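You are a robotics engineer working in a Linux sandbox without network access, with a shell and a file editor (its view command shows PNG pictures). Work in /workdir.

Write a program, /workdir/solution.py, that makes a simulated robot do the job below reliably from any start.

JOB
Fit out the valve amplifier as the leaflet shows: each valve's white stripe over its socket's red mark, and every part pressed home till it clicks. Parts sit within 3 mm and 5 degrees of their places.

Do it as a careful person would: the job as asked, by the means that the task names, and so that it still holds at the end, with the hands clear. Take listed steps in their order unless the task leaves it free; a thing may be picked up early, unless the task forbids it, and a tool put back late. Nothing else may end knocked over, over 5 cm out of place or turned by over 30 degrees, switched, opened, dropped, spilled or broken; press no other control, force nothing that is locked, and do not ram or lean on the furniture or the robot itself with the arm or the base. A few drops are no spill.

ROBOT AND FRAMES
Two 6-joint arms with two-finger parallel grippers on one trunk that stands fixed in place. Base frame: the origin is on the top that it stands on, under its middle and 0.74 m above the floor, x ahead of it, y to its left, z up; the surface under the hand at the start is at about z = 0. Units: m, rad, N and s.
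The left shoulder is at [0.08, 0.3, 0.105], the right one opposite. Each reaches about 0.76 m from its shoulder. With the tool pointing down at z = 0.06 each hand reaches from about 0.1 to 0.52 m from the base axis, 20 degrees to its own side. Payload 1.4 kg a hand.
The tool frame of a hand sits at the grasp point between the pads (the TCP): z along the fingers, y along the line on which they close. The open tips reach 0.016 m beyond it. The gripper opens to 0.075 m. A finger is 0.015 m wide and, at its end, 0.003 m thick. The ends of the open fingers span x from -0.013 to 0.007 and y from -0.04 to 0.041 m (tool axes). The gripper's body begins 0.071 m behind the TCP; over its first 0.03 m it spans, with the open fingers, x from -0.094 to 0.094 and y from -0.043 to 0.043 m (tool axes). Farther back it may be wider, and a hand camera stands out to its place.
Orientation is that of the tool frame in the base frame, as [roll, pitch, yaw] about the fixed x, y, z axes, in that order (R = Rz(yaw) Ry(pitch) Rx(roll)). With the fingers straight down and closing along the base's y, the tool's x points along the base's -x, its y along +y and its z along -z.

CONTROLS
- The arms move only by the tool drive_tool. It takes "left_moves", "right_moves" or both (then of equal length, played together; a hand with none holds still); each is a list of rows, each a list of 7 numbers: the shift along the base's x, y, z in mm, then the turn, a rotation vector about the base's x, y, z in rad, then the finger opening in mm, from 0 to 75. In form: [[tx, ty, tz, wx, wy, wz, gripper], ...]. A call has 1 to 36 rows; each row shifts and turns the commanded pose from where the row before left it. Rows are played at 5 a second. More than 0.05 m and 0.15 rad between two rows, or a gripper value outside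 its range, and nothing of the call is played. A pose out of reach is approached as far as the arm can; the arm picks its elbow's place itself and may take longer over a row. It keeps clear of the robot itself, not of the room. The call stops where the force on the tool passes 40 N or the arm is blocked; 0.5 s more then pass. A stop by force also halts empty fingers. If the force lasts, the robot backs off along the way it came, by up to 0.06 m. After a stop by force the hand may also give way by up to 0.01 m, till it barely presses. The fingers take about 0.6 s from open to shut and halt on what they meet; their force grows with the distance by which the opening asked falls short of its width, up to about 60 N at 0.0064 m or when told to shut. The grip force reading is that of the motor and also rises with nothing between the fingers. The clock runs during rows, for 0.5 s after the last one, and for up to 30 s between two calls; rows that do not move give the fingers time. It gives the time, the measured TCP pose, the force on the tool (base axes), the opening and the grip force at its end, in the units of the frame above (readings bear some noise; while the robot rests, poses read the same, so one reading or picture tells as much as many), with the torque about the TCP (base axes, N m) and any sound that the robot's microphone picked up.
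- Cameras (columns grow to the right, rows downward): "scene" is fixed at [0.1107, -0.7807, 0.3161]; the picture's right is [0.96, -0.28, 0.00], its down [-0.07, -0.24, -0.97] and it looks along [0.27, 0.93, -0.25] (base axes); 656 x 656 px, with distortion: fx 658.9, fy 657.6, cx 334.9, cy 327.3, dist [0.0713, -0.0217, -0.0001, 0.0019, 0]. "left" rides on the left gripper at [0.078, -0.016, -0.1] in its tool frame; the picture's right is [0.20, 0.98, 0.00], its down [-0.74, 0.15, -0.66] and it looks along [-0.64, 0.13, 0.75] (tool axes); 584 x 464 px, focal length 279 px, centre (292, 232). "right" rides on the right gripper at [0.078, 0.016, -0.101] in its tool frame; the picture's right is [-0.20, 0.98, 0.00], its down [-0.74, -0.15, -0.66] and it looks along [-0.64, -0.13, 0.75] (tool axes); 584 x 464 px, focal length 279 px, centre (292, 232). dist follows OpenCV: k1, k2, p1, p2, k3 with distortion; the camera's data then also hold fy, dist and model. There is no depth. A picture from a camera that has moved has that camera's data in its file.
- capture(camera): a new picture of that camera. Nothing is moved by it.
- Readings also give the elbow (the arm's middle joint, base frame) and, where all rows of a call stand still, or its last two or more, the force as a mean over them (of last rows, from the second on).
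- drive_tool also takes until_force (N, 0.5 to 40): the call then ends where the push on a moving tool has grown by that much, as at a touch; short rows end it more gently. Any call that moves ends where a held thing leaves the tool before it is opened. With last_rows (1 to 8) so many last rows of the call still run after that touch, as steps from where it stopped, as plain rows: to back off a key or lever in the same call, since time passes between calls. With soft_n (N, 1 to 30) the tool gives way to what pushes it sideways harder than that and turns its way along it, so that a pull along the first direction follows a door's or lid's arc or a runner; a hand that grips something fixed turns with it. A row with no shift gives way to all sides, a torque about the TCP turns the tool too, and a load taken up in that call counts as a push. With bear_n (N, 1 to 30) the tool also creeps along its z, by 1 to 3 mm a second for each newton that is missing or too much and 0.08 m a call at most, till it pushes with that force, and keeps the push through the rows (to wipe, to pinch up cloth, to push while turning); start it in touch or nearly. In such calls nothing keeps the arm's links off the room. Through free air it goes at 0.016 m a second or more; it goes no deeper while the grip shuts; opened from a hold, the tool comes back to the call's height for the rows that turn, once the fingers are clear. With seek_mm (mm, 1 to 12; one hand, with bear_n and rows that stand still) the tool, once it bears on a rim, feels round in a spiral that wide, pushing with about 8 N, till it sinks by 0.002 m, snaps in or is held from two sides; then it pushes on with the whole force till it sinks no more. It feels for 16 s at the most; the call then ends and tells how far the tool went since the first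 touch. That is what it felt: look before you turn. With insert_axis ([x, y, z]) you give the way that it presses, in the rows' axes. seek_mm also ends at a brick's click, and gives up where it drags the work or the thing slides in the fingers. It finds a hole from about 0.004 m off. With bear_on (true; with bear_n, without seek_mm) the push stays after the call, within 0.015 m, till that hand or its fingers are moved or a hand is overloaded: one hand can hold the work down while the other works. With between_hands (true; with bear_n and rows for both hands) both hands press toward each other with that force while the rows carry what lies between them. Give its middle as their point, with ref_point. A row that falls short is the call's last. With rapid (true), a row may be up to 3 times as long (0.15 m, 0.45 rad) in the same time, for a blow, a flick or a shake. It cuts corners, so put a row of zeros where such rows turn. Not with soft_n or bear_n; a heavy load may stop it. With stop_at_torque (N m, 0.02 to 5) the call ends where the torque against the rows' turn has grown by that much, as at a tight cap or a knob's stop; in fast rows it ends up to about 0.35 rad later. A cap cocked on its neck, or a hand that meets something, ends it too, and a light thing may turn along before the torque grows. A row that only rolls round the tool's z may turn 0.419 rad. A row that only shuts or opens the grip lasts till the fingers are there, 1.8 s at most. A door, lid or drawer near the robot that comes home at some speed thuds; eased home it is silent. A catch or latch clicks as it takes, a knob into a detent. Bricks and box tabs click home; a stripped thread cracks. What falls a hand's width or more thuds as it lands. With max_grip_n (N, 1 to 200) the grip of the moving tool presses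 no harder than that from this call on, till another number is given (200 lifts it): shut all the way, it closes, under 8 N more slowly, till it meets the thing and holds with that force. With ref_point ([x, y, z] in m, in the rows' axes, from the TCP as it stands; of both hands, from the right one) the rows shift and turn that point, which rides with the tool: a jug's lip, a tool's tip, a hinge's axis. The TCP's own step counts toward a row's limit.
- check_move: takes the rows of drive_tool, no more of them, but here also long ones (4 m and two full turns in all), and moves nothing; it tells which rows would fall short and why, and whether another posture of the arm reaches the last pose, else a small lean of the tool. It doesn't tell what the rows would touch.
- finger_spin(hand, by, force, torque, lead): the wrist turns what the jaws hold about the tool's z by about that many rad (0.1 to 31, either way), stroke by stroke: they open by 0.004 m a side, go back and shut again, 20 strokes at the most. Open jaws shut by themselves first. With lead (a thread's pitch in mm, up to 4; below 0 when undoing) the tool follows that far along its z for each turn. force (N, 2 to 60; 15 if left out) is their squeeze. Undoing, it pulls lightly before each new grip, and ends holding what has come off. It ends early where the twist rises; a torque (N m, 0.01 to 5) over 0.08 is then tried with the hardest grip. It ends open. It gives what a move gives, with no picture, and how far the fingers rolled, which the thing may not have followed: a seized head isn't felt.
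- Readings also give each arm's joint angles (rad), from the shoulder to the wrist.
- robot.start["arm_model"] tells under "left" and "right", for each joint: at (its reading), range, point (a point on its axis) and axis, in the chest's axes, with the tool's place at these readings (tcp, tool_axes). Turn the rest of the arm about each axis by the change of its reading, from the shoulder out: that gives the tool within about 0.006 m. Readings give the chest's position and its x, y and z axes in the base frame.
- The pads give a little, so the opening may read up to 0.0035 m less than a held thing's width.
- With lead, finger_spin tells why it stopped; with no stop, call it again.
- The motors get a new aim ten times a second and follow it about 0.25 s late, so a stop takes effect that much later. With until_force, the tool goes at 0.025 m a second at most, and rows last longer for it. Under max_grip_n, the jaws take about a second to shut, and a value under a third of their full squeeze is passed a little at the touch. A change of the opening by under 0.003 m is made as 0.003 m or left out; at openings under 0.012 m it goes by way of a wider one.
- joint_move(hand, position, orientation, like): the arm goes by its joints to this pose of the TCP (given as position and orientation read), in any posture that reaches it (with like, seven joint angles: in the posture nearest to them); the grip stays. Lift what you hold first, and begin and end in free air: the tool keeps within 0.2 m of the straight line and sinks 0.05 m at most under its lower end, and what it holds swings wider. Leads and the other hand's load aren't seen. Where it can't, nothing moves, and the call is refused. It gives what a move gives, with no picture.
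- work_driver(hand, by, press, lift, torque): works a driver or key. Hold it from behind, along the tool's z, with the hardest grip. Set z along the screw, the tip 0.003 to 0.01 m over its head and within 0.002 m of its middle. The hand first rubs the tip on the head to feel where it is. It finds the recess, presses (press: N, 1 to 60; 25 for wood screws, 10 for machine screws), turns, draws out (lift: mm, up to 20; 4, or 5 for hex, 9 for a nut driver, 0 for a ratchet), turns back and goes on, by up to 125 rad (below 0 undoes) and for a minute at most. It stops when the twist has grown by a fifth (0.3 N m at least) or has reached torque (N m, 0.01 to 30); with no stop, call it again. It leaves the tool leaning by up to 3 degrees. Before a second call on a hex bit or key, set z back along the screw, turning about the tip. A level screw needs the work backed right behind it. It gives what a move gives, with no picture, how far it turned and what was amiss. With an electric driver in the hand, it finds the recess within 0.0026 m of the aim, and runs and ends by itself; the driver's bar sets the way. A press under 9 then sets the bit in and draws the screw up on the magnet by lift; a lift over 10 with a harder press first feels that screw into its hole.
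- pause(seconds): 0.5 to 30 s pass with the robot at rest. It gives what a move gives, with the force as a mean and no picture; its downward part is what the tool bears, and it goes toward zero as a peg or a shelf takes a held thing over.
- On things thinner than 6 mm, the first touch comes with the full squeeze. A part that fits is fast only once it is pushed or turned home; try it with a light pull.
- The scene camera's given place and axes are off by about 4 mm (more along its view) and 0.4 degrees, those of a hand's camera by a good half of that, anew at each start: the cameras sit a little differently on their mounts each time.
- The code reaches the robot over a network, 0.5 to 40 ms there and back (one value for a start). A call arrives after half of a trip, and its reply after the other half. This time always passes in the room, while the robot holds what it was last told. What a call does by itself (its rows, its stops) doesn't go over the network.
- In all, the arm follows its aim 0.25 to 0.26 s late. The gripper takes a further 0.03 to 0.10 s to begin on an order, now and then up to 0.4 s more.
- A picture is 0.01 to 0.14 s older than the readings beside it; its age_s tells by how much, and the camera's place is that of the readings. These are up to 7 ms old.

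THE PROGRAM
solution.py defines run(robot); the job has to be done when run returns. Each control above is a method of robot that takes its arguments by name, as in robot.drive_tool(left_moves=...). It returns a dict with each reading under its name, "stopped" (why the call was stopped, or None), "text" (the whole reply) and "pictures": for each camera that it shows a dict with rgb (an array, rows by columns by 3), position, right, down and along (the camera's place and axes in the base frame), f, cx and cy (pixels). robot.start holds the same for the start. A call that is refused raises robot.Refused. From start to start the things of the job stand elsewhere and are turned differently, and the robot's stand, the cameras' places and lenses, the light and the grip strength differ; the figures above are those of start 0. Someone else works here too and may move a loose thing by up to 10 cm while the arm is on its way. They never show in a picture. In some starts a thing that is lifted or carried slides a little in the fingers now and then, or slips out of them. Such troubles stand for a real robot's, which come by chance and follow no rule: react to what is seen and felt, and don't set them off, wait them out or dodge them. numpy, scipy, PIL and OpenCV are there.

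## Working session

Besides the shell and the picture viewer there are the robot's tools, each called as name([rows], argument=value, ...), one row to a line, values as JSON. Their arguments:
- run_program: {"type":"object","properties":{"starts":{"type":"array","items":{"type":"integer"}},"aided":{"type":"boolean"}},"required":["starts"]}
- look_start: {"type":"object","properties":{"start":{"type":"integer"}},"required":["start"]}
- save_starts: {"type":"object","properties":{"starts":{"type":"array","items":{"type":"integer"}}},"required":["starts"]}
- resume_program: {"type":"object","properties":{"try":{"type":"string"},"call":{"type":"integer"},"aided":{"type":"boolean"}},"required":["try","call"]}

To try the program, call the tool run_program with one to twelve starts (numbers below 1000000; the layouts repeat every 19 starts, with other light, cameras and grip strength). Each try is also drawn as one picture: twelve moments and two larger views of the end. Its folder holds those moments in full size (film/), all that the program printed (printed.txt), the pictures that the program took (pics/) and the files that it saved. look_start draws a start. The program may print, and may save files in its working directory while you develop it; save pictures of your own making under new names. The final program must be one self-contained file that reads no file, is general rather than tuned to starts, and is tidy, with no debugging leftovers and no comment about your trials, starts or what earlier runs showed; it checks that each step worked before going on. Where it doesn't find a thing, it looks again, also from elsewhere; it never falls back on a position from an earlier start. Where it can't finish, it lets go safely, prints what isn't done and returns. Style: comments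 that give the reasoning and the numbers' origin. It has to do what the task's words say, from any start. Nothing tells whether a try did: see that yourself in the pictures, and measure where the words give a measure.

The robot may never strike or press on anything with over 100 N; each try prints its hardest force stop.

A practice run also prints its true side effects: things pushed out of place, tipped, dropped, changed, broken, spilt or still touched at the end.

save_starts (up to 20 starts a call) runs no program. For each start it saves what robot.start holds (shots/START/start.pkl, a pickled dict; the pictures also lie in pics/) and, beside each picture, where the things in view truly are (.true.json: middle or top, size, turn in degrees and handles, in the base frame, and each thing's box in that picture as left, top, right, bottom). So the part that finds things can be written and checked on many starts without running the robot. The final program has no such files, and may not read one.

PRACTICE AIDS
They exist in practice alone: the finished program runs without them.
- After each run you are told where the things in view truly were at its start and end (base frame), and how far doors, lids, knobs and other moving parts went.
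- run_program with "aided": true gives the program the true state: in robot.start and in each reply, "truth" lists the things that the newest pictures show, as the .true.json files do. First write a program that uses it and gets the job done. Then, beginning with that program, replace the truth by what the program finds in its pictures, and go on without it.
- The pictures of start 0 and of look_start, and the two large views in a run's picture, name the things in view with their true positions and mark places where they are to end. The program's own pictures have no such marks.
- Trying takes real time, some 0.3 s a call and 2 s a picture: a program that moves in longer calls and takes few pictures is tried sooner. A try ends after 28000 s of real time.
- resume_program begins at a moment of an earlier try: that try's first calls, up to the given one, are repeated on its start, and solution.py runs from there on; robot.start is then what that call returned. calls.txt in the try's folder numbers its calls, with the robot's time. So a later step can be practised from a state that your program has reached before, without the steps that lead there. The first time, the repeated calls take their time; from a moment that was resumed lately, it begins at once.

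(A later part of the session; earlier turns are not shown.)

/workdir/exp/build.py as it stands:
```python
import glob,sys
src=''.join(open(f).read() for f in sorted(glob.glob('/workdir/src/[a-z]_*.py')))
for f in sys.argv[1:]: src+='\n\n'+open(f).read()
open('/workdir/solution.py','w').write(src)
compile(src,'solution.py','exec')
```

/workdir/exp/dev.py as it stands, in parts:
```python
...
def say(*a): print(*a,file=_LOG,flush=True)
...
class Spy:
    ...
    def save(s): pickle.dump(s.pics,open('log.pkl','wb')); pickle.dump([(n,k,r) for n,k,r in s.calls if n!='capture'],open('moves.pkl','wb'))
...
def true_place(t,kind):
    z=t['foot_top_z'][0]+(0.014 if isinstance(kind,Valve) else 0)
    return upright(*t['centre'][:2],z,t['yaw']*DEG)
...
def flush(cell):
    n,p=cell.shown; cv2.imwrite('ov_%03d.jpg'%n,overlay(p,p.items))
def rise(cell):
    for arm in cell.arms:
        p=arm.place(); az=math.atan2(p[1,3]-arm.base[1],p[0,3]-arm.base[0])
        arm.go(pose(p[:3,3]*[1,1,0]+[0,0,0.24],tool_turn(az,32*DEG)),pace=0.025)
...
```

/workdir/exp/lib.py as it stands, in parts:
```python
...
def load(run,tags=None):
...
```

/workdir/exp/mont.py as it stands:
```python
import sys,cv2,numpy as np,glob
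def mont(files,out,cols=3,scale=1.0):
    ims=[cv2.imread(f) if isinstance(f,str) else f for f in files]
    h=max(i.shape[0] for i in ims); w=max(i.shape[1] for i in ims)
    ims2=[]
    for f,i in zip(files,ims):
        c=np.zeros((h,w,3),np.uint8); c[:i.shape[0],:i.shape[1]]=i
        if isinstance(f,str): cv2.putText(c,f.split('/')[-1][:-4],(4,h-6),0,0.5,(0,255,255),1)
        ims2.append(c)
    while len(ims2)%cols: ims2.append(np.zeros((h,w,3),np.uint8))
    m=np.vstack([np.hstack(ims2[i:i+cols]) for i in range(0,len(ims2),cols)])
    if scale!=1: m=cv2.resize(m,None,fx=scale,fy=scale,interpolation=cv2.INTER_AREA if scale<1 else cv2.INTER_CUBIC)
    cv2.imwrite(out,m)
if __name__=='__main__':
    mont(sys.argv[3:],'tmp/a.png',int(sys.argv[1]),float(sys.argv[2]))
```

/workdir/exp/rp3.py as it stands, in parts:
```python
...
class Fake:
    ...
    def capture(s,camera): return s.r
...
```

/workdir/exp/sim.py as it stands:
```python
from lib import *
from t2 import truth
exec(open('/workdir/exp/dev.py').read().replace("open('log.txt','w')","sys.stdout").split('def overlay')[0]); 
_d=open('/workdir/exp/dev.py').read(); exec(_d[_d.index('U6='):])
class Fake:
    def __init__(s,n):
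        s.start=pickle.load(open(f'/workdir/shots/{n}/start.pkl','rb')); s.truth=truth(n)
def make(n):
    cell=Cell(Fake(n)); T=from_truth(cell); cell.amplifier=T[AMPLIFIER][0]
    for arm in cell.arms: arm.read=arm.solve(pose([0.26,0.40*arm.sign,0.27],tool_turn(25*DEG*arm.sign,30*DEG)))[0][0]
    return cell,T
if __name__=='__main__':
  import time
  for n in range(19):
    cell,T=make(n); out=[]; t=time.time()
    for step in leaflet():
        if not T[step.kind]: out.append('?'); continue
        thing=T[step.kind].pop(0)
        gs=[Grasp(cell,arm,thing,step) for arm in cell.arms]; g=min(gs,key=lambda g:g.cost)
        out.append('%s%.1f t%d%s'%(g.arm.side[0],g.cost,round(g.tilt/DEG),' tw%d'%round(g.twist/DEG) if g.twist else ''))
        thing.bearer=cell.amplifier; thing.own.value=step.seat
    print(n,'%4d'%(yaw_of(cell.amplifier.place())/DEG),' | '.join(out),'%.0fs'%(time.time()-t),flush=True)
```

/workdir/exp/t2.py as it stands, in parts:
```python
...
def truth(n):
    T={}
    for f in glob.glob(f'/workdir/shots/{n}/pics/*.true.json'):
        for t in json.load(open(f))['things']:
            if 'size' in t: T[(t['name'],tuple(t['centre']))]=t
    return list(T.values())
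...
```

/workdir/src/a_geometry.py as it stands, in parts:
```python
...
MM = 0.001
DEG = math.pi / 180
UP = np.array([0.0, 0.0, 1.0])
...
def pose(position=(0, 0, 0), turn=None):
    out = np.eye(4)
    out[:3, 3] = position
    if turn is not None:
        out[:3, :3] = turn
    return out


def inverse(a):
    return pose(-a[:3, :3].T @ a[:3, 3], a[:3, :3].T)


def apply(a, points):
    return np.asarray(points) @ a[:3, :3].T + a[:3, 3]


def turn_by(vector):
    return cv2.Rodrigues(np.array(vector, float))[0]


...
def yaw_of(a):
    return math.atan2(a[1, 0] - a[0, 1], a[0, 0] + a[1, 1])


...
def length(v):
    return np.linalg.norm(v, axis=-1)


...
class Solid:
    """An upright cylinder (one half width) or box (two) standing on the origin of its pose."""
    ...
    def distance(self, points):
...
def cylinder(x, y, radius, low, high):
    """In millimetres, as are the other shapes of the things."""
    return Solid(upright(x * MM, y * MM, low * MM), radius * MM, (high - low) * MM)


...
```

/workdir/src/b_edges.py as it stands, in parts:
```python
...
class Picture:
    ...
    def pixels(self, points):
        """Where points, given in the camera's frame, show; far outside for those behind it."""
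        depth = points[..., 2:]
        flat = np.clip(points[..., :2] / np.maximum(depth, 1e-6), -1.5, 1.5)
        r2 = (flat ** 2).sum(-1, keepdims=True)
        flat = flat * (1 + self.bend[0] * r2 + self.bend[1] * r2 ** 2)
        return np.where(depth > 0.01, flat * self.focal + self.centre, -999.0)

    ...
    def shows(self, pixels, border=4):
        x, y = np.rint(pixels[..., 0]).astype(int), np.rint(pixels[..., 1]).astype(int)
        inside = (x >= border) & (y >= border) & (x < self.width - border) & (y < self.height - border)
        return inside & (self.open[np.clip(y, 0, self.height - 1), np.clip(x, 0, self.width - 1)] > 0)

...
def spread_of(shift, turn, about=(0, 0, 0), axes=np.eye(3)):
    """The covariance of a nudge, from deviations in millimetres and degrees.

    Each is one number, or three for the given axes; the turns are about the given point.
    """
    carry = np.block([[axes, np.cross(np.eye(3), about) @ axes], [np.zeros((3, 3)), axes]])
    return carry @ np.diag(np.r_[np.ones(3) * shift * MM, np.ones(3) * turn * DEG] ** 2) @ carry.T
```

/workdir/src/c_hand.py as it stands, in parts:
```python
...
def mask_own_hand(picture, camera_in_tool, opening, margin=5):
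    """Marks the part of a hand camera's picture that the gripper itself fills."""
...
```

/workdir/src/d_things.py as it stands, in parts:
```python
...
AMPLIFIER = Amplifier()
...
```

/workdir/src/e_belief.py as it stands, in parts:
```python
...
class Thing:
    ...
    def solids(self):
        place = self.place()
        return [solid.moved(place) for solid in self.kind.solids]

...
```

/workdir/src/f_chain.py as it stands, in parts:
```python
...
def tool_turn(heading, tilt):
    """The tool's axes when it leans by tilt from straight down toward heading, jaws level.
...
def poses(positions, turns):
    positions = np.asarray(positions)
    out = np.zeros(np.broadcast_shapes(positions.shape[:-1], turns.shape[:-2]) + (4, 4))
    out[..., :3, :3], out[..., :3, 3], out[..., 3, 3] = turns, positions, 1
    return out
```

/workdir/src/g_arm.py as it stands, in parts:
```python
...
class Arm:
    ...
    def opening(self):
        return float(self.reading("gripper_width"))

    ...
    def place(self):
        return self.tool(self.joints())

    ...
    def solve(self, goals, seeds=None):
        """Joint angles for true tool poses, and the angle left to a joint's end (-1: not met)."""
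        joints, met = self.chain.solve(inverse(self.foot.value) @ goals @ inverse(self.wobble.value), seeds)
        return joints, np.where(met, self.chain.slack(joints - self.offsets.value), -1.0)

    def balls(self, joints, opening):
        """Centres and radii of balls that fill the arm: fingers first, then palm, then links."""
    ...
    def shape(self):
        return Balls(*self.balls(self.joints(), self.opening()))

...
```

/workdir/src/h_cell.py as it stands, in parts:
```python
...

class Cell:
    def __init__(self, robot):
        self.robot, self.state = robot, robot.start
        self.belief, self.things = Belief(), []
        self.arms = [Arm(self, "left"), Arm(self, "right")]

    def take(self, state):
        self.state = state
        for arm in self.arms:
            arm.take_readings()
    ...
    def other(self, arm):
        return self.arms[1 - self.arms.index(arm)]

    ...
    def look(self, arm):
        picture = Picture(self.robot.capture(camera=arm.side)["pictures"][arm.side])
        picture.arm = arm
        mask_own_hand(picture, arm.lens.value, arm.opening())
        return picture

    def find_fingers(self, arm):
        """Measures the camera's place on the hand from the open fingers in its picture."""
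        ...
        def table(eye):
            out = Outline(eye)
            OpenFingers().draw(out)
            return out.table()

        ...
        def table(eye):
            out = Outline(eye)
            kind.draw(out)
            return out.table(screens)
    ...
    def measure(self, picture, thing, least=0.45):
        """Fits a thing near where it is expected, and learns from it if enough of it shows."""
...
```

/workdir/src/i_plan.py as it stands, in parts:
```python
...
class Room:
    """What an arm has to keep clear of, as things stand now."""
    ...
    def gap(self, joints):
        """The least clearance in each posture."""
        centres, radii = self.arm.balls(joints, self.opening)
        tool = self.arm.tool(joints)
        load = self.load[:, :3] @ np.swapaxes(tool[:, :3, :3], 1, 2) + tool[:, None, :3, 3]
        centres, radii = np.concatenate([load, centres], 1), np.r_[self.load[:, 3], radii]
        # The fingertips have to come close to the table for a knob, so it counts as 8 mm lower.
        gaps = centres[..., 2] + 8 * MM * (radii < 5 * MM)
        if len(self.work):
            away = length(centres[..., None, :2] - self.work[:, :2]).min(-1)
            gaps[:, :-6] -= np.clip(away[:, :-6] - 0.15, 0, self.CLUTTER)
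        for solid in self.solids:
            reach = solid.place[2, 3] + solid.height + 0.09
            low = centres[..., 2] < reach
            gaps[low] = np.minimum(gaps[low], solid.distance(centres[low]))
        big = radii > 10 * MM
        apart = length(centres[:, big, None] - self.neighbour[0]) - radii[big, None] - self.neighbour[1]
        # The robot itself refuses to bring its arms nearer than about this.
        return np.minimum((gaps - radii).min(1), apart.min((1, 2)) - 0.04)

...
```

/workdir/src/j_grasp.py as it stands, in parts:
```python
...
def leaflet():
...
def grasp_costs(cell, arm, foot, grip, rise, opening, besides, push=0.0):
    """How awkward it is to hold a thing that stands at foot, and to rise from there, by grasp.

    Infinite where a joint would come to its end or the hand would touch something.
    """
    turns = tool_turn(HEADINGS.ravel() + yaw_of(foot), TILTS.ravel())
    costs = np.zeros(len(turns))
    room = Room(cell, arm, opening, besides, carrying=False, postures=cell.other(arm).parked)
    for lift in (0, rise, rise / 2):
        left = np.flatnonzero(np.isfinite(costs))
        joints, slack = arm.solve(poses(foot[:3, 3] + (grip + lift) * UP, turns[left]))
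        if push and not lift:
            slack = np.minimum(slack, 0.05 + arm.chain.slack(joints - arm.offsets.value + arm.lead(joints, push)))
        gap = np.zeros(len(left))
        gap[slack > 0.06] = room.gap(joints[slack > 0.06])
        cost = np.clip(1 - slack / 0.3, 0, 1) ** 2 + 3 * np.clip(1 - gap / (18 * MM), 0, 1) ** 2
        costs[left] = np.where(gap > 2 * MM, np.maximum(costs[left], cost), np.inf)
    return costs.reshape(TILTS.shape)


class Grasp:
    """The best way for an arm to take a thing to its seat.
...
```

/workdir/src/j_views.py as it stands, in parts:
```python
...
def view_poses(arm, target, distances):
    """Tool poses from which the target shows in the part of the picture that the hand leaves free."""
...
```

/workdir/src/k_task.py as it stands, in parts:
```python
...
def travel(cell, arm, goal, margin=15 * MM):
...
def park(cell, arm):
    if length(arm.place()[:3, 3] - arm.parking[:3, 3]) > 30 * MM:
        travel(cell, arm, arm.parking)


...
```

```bash
cd /workdir && python3 - <<'EOF'
import re
p='src/i_plan.py'; s=open(p).read()
s=s.replace("""        if len(self.work):
            away = length(centres[..., None, :2] - self.work[:, :2]).min(-1)
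            gaps[:, :-6] -= np.clip(away[:, :-6] - 0.15, 0, self.CLUTTER)
""","""        away = length(centres[:, :-6, None, :2] - self.work[:, :2]).min(-1, initial=1.0)
        gaps[:, :-6] -= np.clip(away - 0.15, 0, self.CLUTTER)
""")
open(p,'w').write(s)
p='src/j_grasp.py'; s=open(p).read()
s=s.replace("room = Room(cell, arm, opening, besides, carrying=False,","room = Room(cell, arm, opening, besides, foot[:3, 3], carrying=False,")
open(p,'w').write(s)
EOF
cat > exp/t6.py <<'EOF'
from sim import *
import time
for n in (10,0,3,9):
    cell,T=make(n); out=[]
    for step in leaflet():
        thing=T[step.kind].pop(0)
        g=min([Grasp(cell,arm,thing,step) for arm in cell.arms],key=lambda g:g.cost)
        if np.isfinite(g.cost):
            arm=g.arm; helper=cell.other(arm); seat=cell.amplifier.place()@step.seat
            goals=np.array([pose(seat[:3,3]+(step.grip+h)*UP,tool_turn(g.seat_heading+yaw_of(seat),g.tilt)) for h in (step.clear+0.03,0,step.mouth+0.004)])
            postures=arm.solve(goals)[0]
            tools=view_poses(helper,seat[:3,3],[0.19,0.24,0.30]); j,sl=helper.solve(tools); free=np.flatnonzero(sl>0.1)
            gp=Room(cell,helper,0.0,work=[seat[:3,3]],postures=postures).gap(j[free])
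            out.append('%s %d/%d best%.0f'%(arm.side[0],(gp>0.025).sum(),len(free),gp.max()*1e3 if len(gp) else -99))
        thing.bearer=cell.amplifier; thing.own.value=step.seat
    print(n,' | '.join(out))
EOF
cd exp && python3 t6.py; python3 - <<'EOF'
import pickle
st=pickle.load(open('/workdir/shots/0/start.pkl','rb'))
for k,v in st['arm_model']['right'].items(): print(k,v)
print([k for k in st])
EOF
```

```text
10 l 0/159 best13 | l 0/183 best13 | l 2/174 best31 | l 0/202 best16 | l 0/185 best12 | r 0/244 best12 | l 0/234 best-0 | l 0/242 best-0
0 l 0/206 best13 | l 0/218 best13 | l 2/218 best29 | r 0/295 best22 | r 0/313 best15 | r 0/241 best14 | l 0/284 best15 | r 1/246 best26
3 l 5/137 best38 | l 0/51 best19 | l 0/95 best13 | l 0/108 best5 | l 0/158 best13 | l 0/54 best6 | l 3/109 best39
9 l 0/230 best13 | l 0/146 best-10 | l 0/200 best13 | r 0/226 best21 | r 0/255 best16 | r 0/185 best13 | r 12/203 best47 | r 0/159 best17
at [0.00698, 0.46234, 0.0, 1.28142, 1.44531, 1.55439, 0.0075]
range [[-2.58309, 3.01942], [-1.53589, 2.05949], [0.0, 0.0], [0.03491, 3.05433], [-1.53589, 1.53589], [0.03491, 3.10669], [-2.05949, 2.05949]]
point [[0.06, -0.3, -0.0409], [0.08, -0.2998, 0.0], [0.08, -0.2998, 0.0], [0.1978, -0.299, 0.2363], [0.4494, -0.2972, 0.2533], [0.4854, -0.297, 0.1775], [0.4442, -0.2967, 0.1441]]
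axis [[0.0, 0.0, 1.0], [-0.007, 1.0, 0.0], [0.0, 0.0, 0.0], [-0.007, 1.0, 0.0], [-0.007, 1.0, 0.0], [-0.9989, -0.007, 0.0475], [-0.0476, 0.0161, -0.9987]]
slides [False, False, False, False, False, False, False]
tcp [0.394, -0.2946, 0.0154]
tool_axes [[-0.9989, 0.0005, 0.0476], [0.0013, 0.9999, 0.0161], [-0.0476, 0.0161, -0.9987]]
['stopped', 'text', 'time', 'left_position', 'left_orientation', 'left_wrist_force', 'left_moment', 'left_gripper_width', 'left_finger_force', 'left_joint angles', 'left_elbow', 'right_position', 'right_orientation', 'right_wrist_force', 'right_moment', 'right_gripper_width', 'right_finger_force', 'right_joint angles', 'right_elbow', 'chest position', 'chest axes', 'pictures', 'arm_model']
```

```bash
cd /workdir/exp && cat > t7.py <<'EOF'
from sim import *
cell,T=make(10); step=leaflet()[0]; thing=T[step.kind].pop(0)
g=min([Grasp(cell,arm,thing,step) for arm in cell.arms],key=lambda g:g.cost)
arm=g.arm; helper=cell.other(arm); seat=cell.amplifier.place()@step.seat
goals=np.array([pose(seat[:3,3]+(step.grip+h)*UP,tool_turn(g.seat_heading+yaw_of(seat),g.tilt)) for h in (step.clear+0.03,0,step.mouth+0.004)])
postures=arm.solve(goals)[0]
for d in (0.19,0.24,0.30,0.36):
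    tools=view_poses(helper,seat[:3,3],[d]); j,sl=helper.solve(tools); free=np.flatnonzero(sl>0.1)
    room=Room(cell,helper,0.0,work=[seat[:3,3]],postures=postures)
    c,r=helper.balls(j[free],0.0); big=r>0.01
    ap=(length(c[:,big,None]-room.neighbour[0])-r[big,None]-room.neighbour[1]).min((1,2))
    so=np.min([s.distance(c)-r for s in room.solids],0).min(1)
    away=length(c[:,:-6,:2]-seat[:2,3]); cl=(c[:,:-6,2]-r[:-6]-np.clip(away-0.15,0,0.15)).min(1)
    print(d,len(free),'apart',np.percentile(ap,[10,50,90])*1e3,'solids',np.percentile(so,[10,50,90])*1e3,'clutter',np.percentile(cl,[10,50,90])*1e3,'gap',np.percentile(room.gap(j[free]),[10,50,90,100])*1e3, 'upper',(c[:,-6:,2]-r[-6:]).min()*1e3)
EOF
python3 t7.py
```

```text
0.19 66 apart [-65.5 -45.5 -21.9] solids [34.  54.  68.3] clutter [ 76.  105.9 115.7] gap [-105.5  -85.5  -61.9  -57.6] upper 86.08378222046849
0.24 52 apart [-55.5 -20.4   6.7] solids [ 55.8  86.4 103.2] clutter [ 47.3 118.2 147.5] gap [-95.5 -60.4 -33.3 -21.1] upper 87.18755773334351
0.3 41 apart [-34.9   6.9  42.2] solids [ 86.8 126.8 146.1] clutter [ 12.9  59.7 146.5] gap [-74.9 -33.1   2.2  12.9] upper 91.7497353514798
0.36 31 apart [ 5.6 49.4 88.3] solids [ 93.6 174.8 195.8] clutter [ 23.1  61.1 138.5] gap [-34.4   9.4  23.1  27.9] upper 92.19099996701698
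```

```bash
cd /workdir && cat > src/l_search.py <<'EOF'


# ---------------------------------------------------------------- looking for things

def area_of(low, high, pitch):
    x, y = np.meshgrid(*(np.arange(a, b + pitch / 2, pitch) for a, b in zip(low, high)), indexing="ij")
    return np.stack([x, y, np.zeros_like(x)], -1)


def lookouts(arm):
    """Tool poses all round an arm's foot, high enough to pass over what stands on the table."""
    around, out, turn, tilt = (grid.ravel() for grid in np.meshgrid(
        arm.sign * np.arange(-120, 41, 16) * DEG, [0.17, 0.24, 0.31], np.arange(-60, 61, 30) * DEG,
        np.array([-8, 6, 20]) * DEG))
    return poses(arm.base + np.c_[out * np.cos(around), out * np.sin(around), np.full(len(out), 0.2)],
                 tool_turn(around + turn, tilt))


class Search:
    """Takes pictures of some points, each from a new side, and most of those least seen so far."""

    def __init__(self, cell, points):
        self.cell, self.points, self.need, self.pictures = cell, points, np.ones(len(points)), []
        self.eyes = np.zeros((0, 3))

    def clarity(self, arm, camera):
        """How well each point shows from a camera pose: 1 at 0.3 m, 0 out of sight."""
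        points = apply(inverse(camera), self.points)
        return arm.blank.shows(arm.blank.pixels(points), 15) * np.minimum(0.3 / length(points), 1) ** 2

    def look(self, arms):
        cell, choices = self.cell, []
        for arm in arms:
            tools = lookouts(arm)
            joints, slack = arm.solve(tools)
            free = np.flatnonzero(slack > 0.15)
            free = free[Room(cell, arm, 0.0, postures=cell.other(arm).parked).gap(joints[free]) > 20 * MM]
            for tool in tools[free]:
                camera = tool @ arm.lens.value
                novelty = length(self.eyes - camera[:3, 3]).min(initial=0.12) / 0.12
                choices.append((novelty * (self.need @ self.clarity(arm, camera)), arm, tool))
        _, arm, tool = max(choices, key=lambda choice: choice[0])
        park(cell, cell.other(arm))
        arm.order = 0.0
        travel(cell, arm, tool)
        self.add(cell.look(arm))
        return self.pictures[-1]

    def add(self, picture):
        self.pictures.append(picture)
        self.eyes = np.vstack([self.eyes, picture.camera()[:3, 3]])
        self.need *= 0.2 ** self.clarity(picture.arm, picture.camera())
EOF
python3 - <<'EOF'
p='/workdir/src/h_cell.py'; s=open(p).read()
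s=s.replace('''class Cell:
''','''class Shot(Picture):
    """A picture from a hand. Its camera's pose gets better as the arm's errors become known."""

    def __init__(self, cell, arm):
        super().__init__(cell.robot.capture(camera=arm.side)["pictures"][arm.side])
        self.arm, self.joints, self.neighbour = arm, arm.read + arm.backlash.value, cell.other(arm).shape()
        mask_own_hand(self, arm.lens.value, arm.opening())

    def camera(self):
        arm = self.arm
        return arm.foot.value @ arm.chain.tool(self.joints + arm.offsets.value) @ arm.lens.value


class Cell:
''')
s=s.replace('''        picture = Picture(self.robot.capture(camera=arm.side)["pictures"][arm.side])
        picture.arm = arm
        mask_own_hand(picture, arm.lens.value, arm.opening())
        return picture
''','''        return Shot(self, arm)
''')
open(p,'w').write(s)
EOF
cat > exp/e6.py <<'EOF'
def run(robot):
    robot=Spy(robot); cell=Cell(robot); L,R=cell.arms
    try:
        rise(cell)
        for arm in (R,L): park(cell,arm); cell.find_fingers(arm)
        t=[t for t in robot.start['truth'] if t['name']=='valve amplifier'][0]
        s=Search(cell,area_of((0.2,-0.12),(0.46,0.24),0.04).reshape(-1,3))
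        p=s.look([R]); p=s.look([L])
        amp=cell.amplifier=cell.add(AMPLIFIER,true_place(t,AMPLIFIER),spread_of(np.array([10,10,0.3]),np.array([0.1,0.1,3])))
        cell.measure(p,amp)
        s=Search(cell,apply(amp.place(),area_of((-0.11,-0.08),(0.11,0.08),0.04).reshape(-1,3)+0.05*UP))
        for arm in (L,R,R): cell.measure(s.look([arm]),amp)
        P=area_of((-0.08,-0.44),(0.56,0.48),0.04).reshape(-1,3)
        P=P[(np.min([length(P-a.base) for a in cell.arms],0)>0.1)&(amp.solids()[0].distance(P)>0.02)]
        s=Search(cell,P)
        for i in range(10):
            p=s.look(cell.arms); cell.measure(p,amp); say('need %.2f'%s.need.mean(),p.arm.side,p.camera()[:3,3]*1e3)
    finally:
        robot.save(); flush(cell)
EOF
python3 exp/build.py exp/dev.py exp/e6.py
```

```text
(no output)
```

run_program(starts=[20], aided=true)

```text
start 20: the program crashed; ended at 72 s after 31 calls; force stops 0; side effects: none; picture: runs/017_start20/film.png
truly, at the start (base frame, m): valve amplifier middle [0.246, 0.15, 0.048], turned -90.0 degrees; large valve middle [0.371, 0.4, 0.059], turned -89.0 degrees; large valve middle [0.301, 0.399, 0.059], turned -89.0 degrees; small valve middle [0.231, 0.398, 0.044], turned -89.0 degrees; shield can middle [0.245, -0.171, 0.047], turned -88.0 degrees; valve guard middle [0.4, -0.167, 0.062], turned -88.0 degrees; valve guard middle [0.32, -0.169, 0.062], turned -88.0 degrees; volume knob middle [-0.036, -0.147, 0.01], turned 61.0 degrees; balance knob middle [0.156, 0.397, 0.014], turned -89.0 degrees; teal t-shirt middle [0.269, -0.432, 0.05], its own corners (two of the hem, then the upper outer ends) [[0.226, -0.53, 0.006], [0.245, -0.498, 0.005], [0.309, -0.528, 0.035], [0.294, -0.528, 0.008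]], the middle of its top edge [0.291, -0.373, 0.083], 12% lying open; guard tray middle [0.29, -0.17, 0.007], turned -88.0 degrees; washing basket middle [0.275, -0.428, 0.035], turned 180.0 degrees; valve tray middle [0.266, 0.399, 0.01], turned -89.0 degrees; yellow drive middle [0.445, 0.575, -0.182], turned -90.0 degrees; amplifier leaflet middle [0.529, 0.132, 0.133], turned -91.0 degrees
truly, at the end (base frame, m): valve amplifier middle [0.246, 0.15, 0.048], turned -90.0 degrees; large valve middle [0.371, 0.4, 0.059], turned -89.0 degrees; large valve middle [0.301, 0.399, 0.059], turned -89.0 degrees; small valve middle [0.231, 0.398, 0.044], turned -89.0 degrees; valve guard middle [0.4, -0.167, 0.062], turned -88.0 degrees; valve guard middle [0.32, -0.169, 0.062], turned -88.0 degrees; volume knob middle [-0.036, -0.147, 0.01], turned 61.0 degrees; balance knob middle [0.156, 0.397, 0.014], turned -89.0 degrees; valve tray middle [0.266, 0.399, 0.01], turned -89.0 degrees; guard tray middle [0.29, -0.17, 0.007], turned -88.0 degrees; amplifier leaflet middle [0.529, 0.132, 0.133], turned -91.0 degrees
Traceback (most recent call last):
  File "solution.py", line 1575, in run
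    p=s.look(cell.arms); cell.measure(p,amp); say('need %.2f'%s.need.mean(),p.arm.side,p.camera()[:3,3]*1e3)
  File "solution.py", line 1480, in look
    travel(cell, arm, tool)
    ~~~~~~^^^^^^^^^^^^^^^^^
  File "solution.py", line 1304, in travel
    raise Trouble(stop)
<run_path>.Trouble: right hand out of reach, approached as far as the arm can
```

```bash
cd /workdir && cut -c1-400 runs/017_start20/log.txt; python3 - <<'EOF'
import pickle,numpy as np
np.set_printoptions(precision=3,suppress=True,linewidth=200)
m=pickle.load(open('/workdir/runs/017_start20/moves.pkl','rb'))
print(m[-1][2]['text']); print(np.array(m[-1][1]['right_moves'])); print(m[-2][2]['right_joint angles'])
EOF
python3 exp/mont.py 4 0.6 $(ls runs/017_start20/pics/*.png | tail -n +4)
```

```text
  #1 l 17 [202.5 623.4 238.1] F [0.5 0.9 1.4] w74.9 
  #2 r 9 [ 398.  -297.1  239.6] F [-1.2 -1.  -0.9] w74.9 
  #3 r 10 [ 261.1 -401.   270.7] F [0.3 0.4 0.9] w74.9 
  #5 l 11 [260.5 401.  270. ] F [-0.7  2.3 -1.7] w74.9 
  #7 r 16 [232.4 -44.4 199.2] F [-0.6 -0.8 -0.5] w0.0 
  #9 r 16 [ 261.7 -399.9  270.4] F [ 0.1 -0.2  0.7] w0.0 
  #10 l 14 [194.7 101.5 200.6] F [-2.   1.1 -1.7] w0.0 
  see #11 l amplifier 0.86 618  sur [ 8.9 21.   9.   4.3  0.5 -1.6] [244.2 144.9   0. ] y-89.9 l0.0  
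  #12 l 7 [197.8 188.2 205.5] F [ 1.7 -0.2  3.2] w0.0 
  see #13 l amplifier 0.86 597  sur [-2.3  0.4 -0.5 -0.3  0.6  0.1] [242.6 144.3   0. ] y-90.9 l0.0  
  #14 l 14 [257.9 406.5 276.2] F [-0.5 -0.8 -1.2] w0.0 
  #15 r 17 [233.1 -44.8 201.1] F [-0.9 -1.6 -1.2] w0.0 
  see #16 r amplifier 0.84 545  sur [-16.8  -2.3   8.7  -1.6   2.3   0.1] [243.9 145.5   0. ] y-90.4 l0.0  
  #17 r 7 [155.    1.3 201.1] F [ 1.1  0.4 -0.6] w0.0 
  see #18 r amplifier 0.86 543  sur [ 0.4  0.2  1.1 -0.2  0.   0. ] [243.8 145.7   0. ] y-90.5 l0.0  
  #19 r 10 [ 194.8 -182.3  202. ] F [-0.4  1.4  0.9] w0.0 
  see #20 r amplifier 0.85 544  sur [-0.9  1.  -0.4 -0.2  0.  -0.1] [243.9 146.2   0. ] y-90.3 l0.0  
need 0.77 right [  99.3 -245.   264.8]
  #21 r 14 [ 269.6 -395.2  268.9] F [ 0.1  0.8 -2.1] w0.0 
  #22 l 24 [164.6  -2.9 204.4] F [ 0.5 -0.9 -0.6] w0.0 
  see #23 l amplifier 0.75 40  sur [ 2.9  1.2 -0.2  0.  -0.4  0. ] [242.  146.4   0. ] y-90.0 l0.0  
need 0.62 left [160.5 117.4 266.5]
  #24 l 23 [260.6 407.  277.3] F [ 1.  -0.6  0.9] w0.0 
  #25 r 21 [234.8 -38.7 201.4] F [2.  2.4 1.4] w0.0 
  see #26 r amplifier 0.88 461  sur [-0.9  0.6  0.6  0.1  0.2 -0.4] [241.9 146.4   0. ] y-90.0 l0.0  
need 0.49 right [ 207.8 -150.4  264.4]
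  #27 r 21 [ 271.1 -394.8  270.1] F [ 0.3  0.6 -0.7] w0.0 
  #28 l 10 [235.8 281.1 205.7] F [0.6 0.  1.3] w0.0 
  see #29 l amplifier 0.89 422  sur [-2.9  0.8 -1.3 -0.2  0.3 -0.1] [241.4 146.9   0. ] y-90.1 l0.0  
need 0.40 left [117.7 274.7 266. ]
  #30 l 10 [261.1 410.7 274.9] F [-1.  -1.2 -2.9] w0.0 
  #31 r 22 [ -0.5   3.9 206.3] F [0.9 1.5 1.1] w0.0 {'right hand out of reach, approached as far as the arm can': "row 20 (row 20: the arm would meet the robot's body; short by 0.003 m and 0.0 rad)"}
time: 71.5
left_position: [0.261, 0.4107, 0.275]
left_orientation: [3.044, 0.553, -2.761]
left_wrist_force: [0.1, -0.6, -1.0]
left_moment: [0.02, 0.02, 0.02]
left_gripper_width: 0.0
left_finger_force: 39.9
left_joint angles: [-0.449, -0.33, 0.0, 1.517, 1.396, 1.632, -0.058]
left_elbow: [0.0009, 0.272, 0.3549]
right_position: [-0.0005, 0.0039, 0.2063]
right_orientation: [3.082, 0.352, -1.927]
right_wrist_force: [0.9, 1.5, 1.1]
right_moment: [-0.01, -0.02, 0.0]
right_gripper_width: 0.0
right_finger_force: 37.2
right_joint angles: [1.768, 0.028, 0.0, 1.468, 1.312, 1.702, 0.52]
right_elbow: [0.0551, -0.273, 0.369]
right hand out of reach, approached as far as the arm can: row 20 (row 20: the arm would meet the robot's body; short by 0.003 m and 0.0 rad)
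right joints allow a turn about the tool's z of: [1.047, 0.0]
chest position: [0.0001, -0.0002, 0.105]
chest axes: [[1.0, 0.0, 0.0], [0.0, 1.0, 0.0], [0.0, 0.0, 1.0]]
[[  6.774  10.747  -1.217   0.005   0.004   0.042   0.   ]
 [ 11.732  22.569  -2.461   0.008   0.008   0.083   0.   ]
 [ 11.1    29.783  -3.116   0.009   0.011   0.102   0.   ]
 [  7.033  30.991  -3.159   0.007   0.011   0.1     0.   ]
 [  2.927  31.643  -3.201   0.005   0.012   0.098   0.   ]
 [ -1.149  31.752  -3.241   0.003   0.012   0.096   0.   ]
 [ -5.13   31.353  -3.279   0.001   0.011   0.094   0.   ]
 [ -8.961  30.477  -3.317  -0.001   0.011   0.093   0.   ]
 [-12.593  29.162  -3.353  -0.002   0.01    0.091   0.   ]
 [-15.982  27.447  -3.387  -0.003   0.009   0.089   0.   ]
 [-19.095  25.377  -3.421  -0.004   0.008   0.088   0.   ]
 [-21.901  22.996  -3.453  -0.005   0.007   0.087   0.   ]
 [-24.375  20.346  -3.485  -0.006   0.006   0.085   0.   ]
 [-26.507  17.479  -3.515  -0.006   0.005   0.084   0.   ]
 [-28.276  14.432  -3.544  -0.007   0.004   0.083   0.   ]
 [-29.684  11.254  -3.573  -0.007   0.003   0.082   0.   ]
 [-30.719   7.983  -3.601  -0.007   0.002   0.081   0.   ]
 [-31.394   4.664  -3.627  -0.007   0.001   0.08    0.   ]
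 [-31.708   1.334  -3.653  -0.006   0.      0.079   0.   ]
 [-25.357  -1.315  -2.941  -0.005  -0.001   0.063   0.   ]
 [-12.616  -1.443  -1.476  -0.002  -0.      0.031   0.   ]
 [  0.      0.      0.      0.      0.      0.      0.   ]]
[-0.452, -0.312, 0.0, 1.522, 1.398, 1.531, 0.01]
```

View /workdir/tmp/a.png

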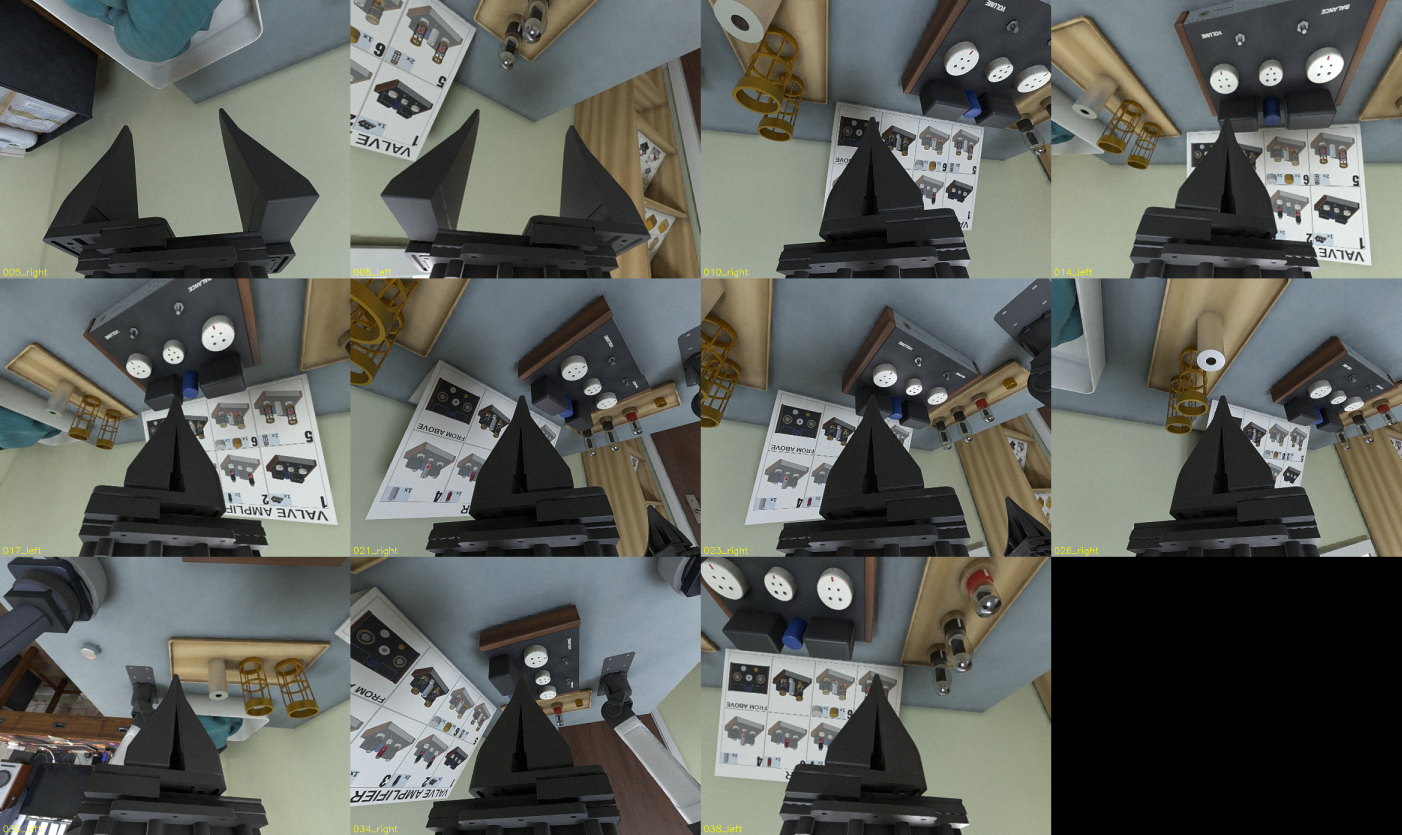

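```bash
cd /workdir && python3 exp/mont.py 3 0.75 shots/{0,1,3,6,12,15}/pics/*scene.png; python3 - <<'EOF'
import sys; sys.path.insert(0,'/workdir/exp')
from t2 import *
for n in range(19):
    T=truth(n); st=pickle.load(open(f'/workdir/shots/{n}/start.pkl','rb'))
    print(n,[(t['centre'],t['yaw']) for t in T if t['name']=='amplifier leaflet'],[t['centre'][:2] for t in T if t['name']=='valve amplifier'],st['left_position'],st['right_position'])
EOF
```

```text
0 [([0.62, 0.05, 0.133], -90.0)] [[0.295, 0.037]] [0.3971, 0.2965, 0.1104] [0.3941, -0.2946, 0.1204]
1 [] [[0.246, 0.15]] [0.2012, 0.6233, 0.1108] [0.3978, -0.2969, 0.1211]
2 [([0.625, 0.03, 0.133], -90.0)] [[0.286, -0.014]] [0.3984, 0.2964, 0.1165] [0.3055, -0.2967, 0.1226]
3 [] [[0.391, 0.152]] [0.2352, 0.606, 0.1102] [0.3968, -0.2969, 0.1185]
4 [([0.63, 0.025, 0.133], -91.0)] [[0.347, 0.035]] [0.3971, 0.2967, 0.1099] [0.3979, -0.2965, 0.1178]
5 [([0.631, 0.014, 0.133], -90.0)] [[0.328, 0.073]] [0.3082, 0.2969, 0.1212] [0.3874, -0.2195, 0.1265]
6 [([0.622, 0.159, 0.133], -90.0)] [[0.375, 0.122]] [0.3955, 0.2967, 0.1192] [0.3963, -0.2974, 0.124]
7 [] [[0.32, 0.173]] [0.2212, 0.6144, 0.1128] [0.3951, -0.2964, 0.1198]
8 [([0.629, 0.035, 0.133], -90.0)] [[0.317, 0.012]] [0.3982, 0.297, 0.1308] [0.3842, -0.2236, 0.1254]
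9 [([0.625, 0.03, 0.133], -90.0)] [[0.374, 0.005]] [0.397, 0.2965, 0.1034] [0.3875, -0.2206, 0.1267]
10 [([0.625, 0.13, 0.133], -90.0)] [[0.325, 0.083]] [0.3931, 0.2971, 0.1106] [0.3977, -0.297, 0.1178]
11 [([0.608, 0.026, 0.133], -90.0)] [[0.284, -0.011]] [0.3985, 0.2961, 0.1156] [0.3061, -0.2971, 0.1236]
12 [] [[0.281, 0.202]] [0.2251, 0.6122, 0.1112] [0.3975, -0.2971, 0.1182]
13 [([0.625, -0.02, 0.133], -90.0)] [[0.275, -0.009]] [0.3982, 0.2964, 0.1088] [0.3878, -0.2205, 0.1178]
14 [([0.627, 0.05, 0.133], -89.0)] [[0.31, 0.006]] [0.395, 0.2967, 0.1186] [0.3875, -0.2211, 0.1238]
15 [] [[0.302, 0.128]] [0.2472, 0.6033, 0.1096] [0.3968, -0.2966, 0.1189]
16 [([0.632, 0.042, 0.133], -89.0)] [[0.348, 0.042]] [0.3968, 0.2965, 0.1094] [0.3979, -0.2966, 0.1171]
17 [([0.625, 0.03, 0.133], -90.0)] [[0.351, -0.015]] [0.3946, 0.2959, 0.139] [0.306, -0.297, 0.1237]
18 [([0.625, 0.03, 0.133], -90.0)] [[0.342, 0.068]] [0.3977, 0.2964, 0.1115] [0.3982, -0.2965, 0.1194]
```

View /workdir/tmp/a.png

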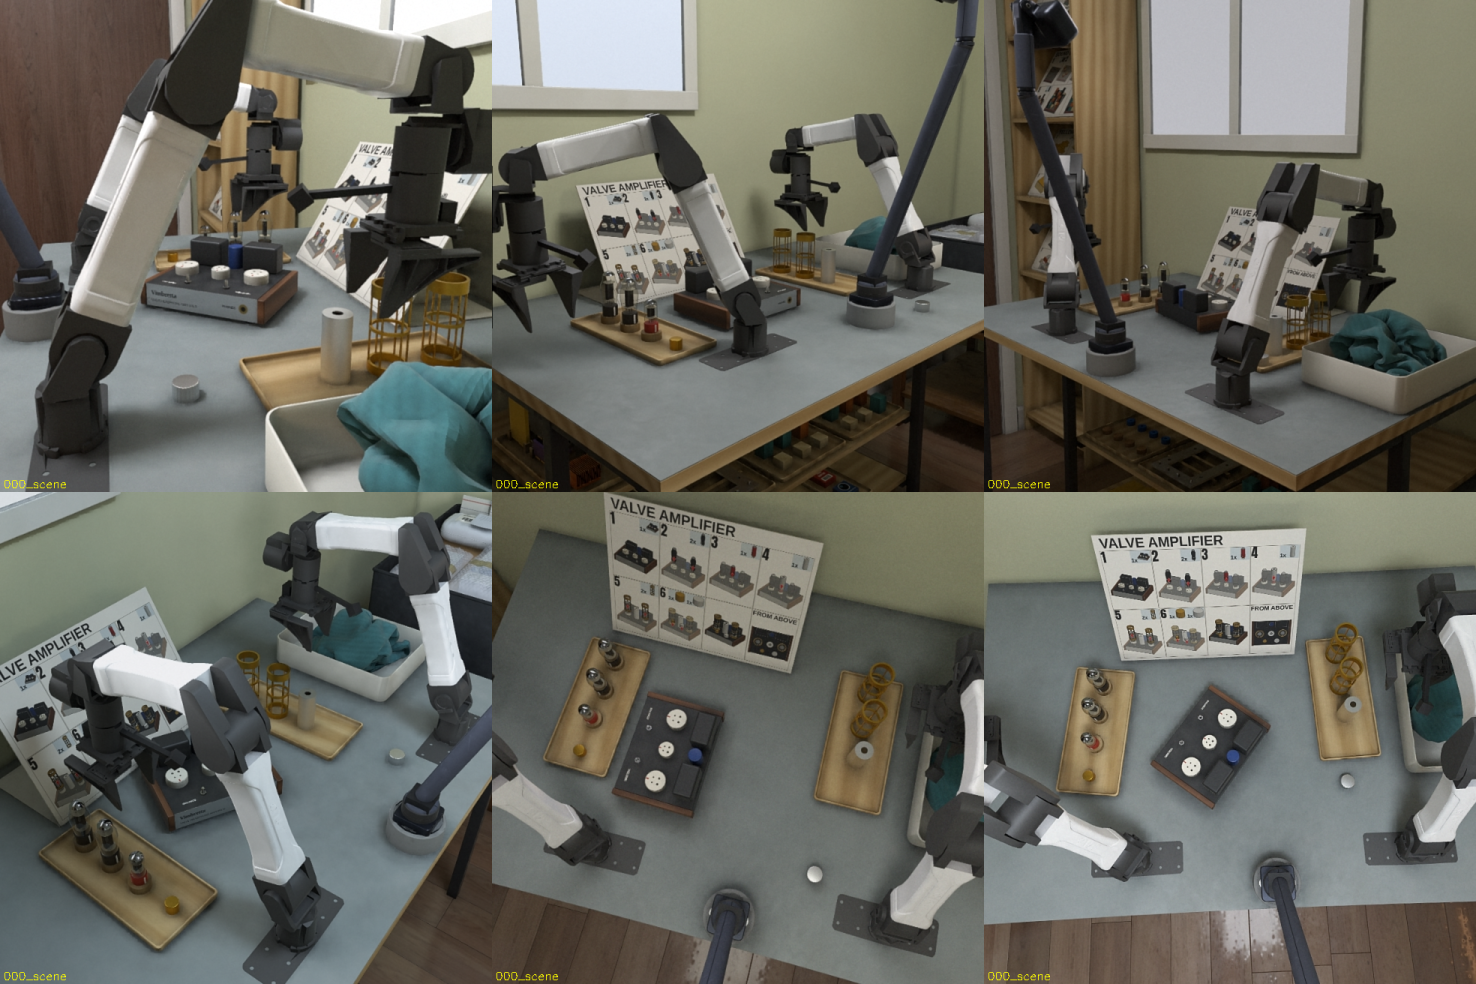

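```bash
cd /workdir && cat > exp/t8.py <<'EOF'
from lib import *
ims=[]
for n in (1,3,6):
    st=pickle.load(open(f'/workdir/shots/{n}/start.pkl','rb')); p=Picture(st['pictures']['scene'])
    im=np.ascontiguousarray(p.rgb[...,::-1].astype(np.uint8))
    S=[cylinder(0,0,58,0,100),Solid(pose([0,0,0.08],turn_by([0,-18*DEG,0])),0.024,0.55),cylinder(60,300,45,0,150),cylinder(60,-300,45,0,150)]
    for s in S:
        for z in np.linspace(0,s.height,6):
            a=np.linspace(0,2*np.pi,30); P=apply(s.place,np.c_[s.half[0]*np.cos(a),s.half[0]*np.sin(a),z+0*a])
            px=p.pixels(apply(inverse(p.read),P)); cv2.polylines(im,[np.rint(px).astype(np.int32)],False,(0,255,255),1)
    ims.append(im)
mont(ims,'/workdir/tmp/a.png',3,0.8)
EOF
cd exp && python3 t8.py
```

```text
(no output)
```

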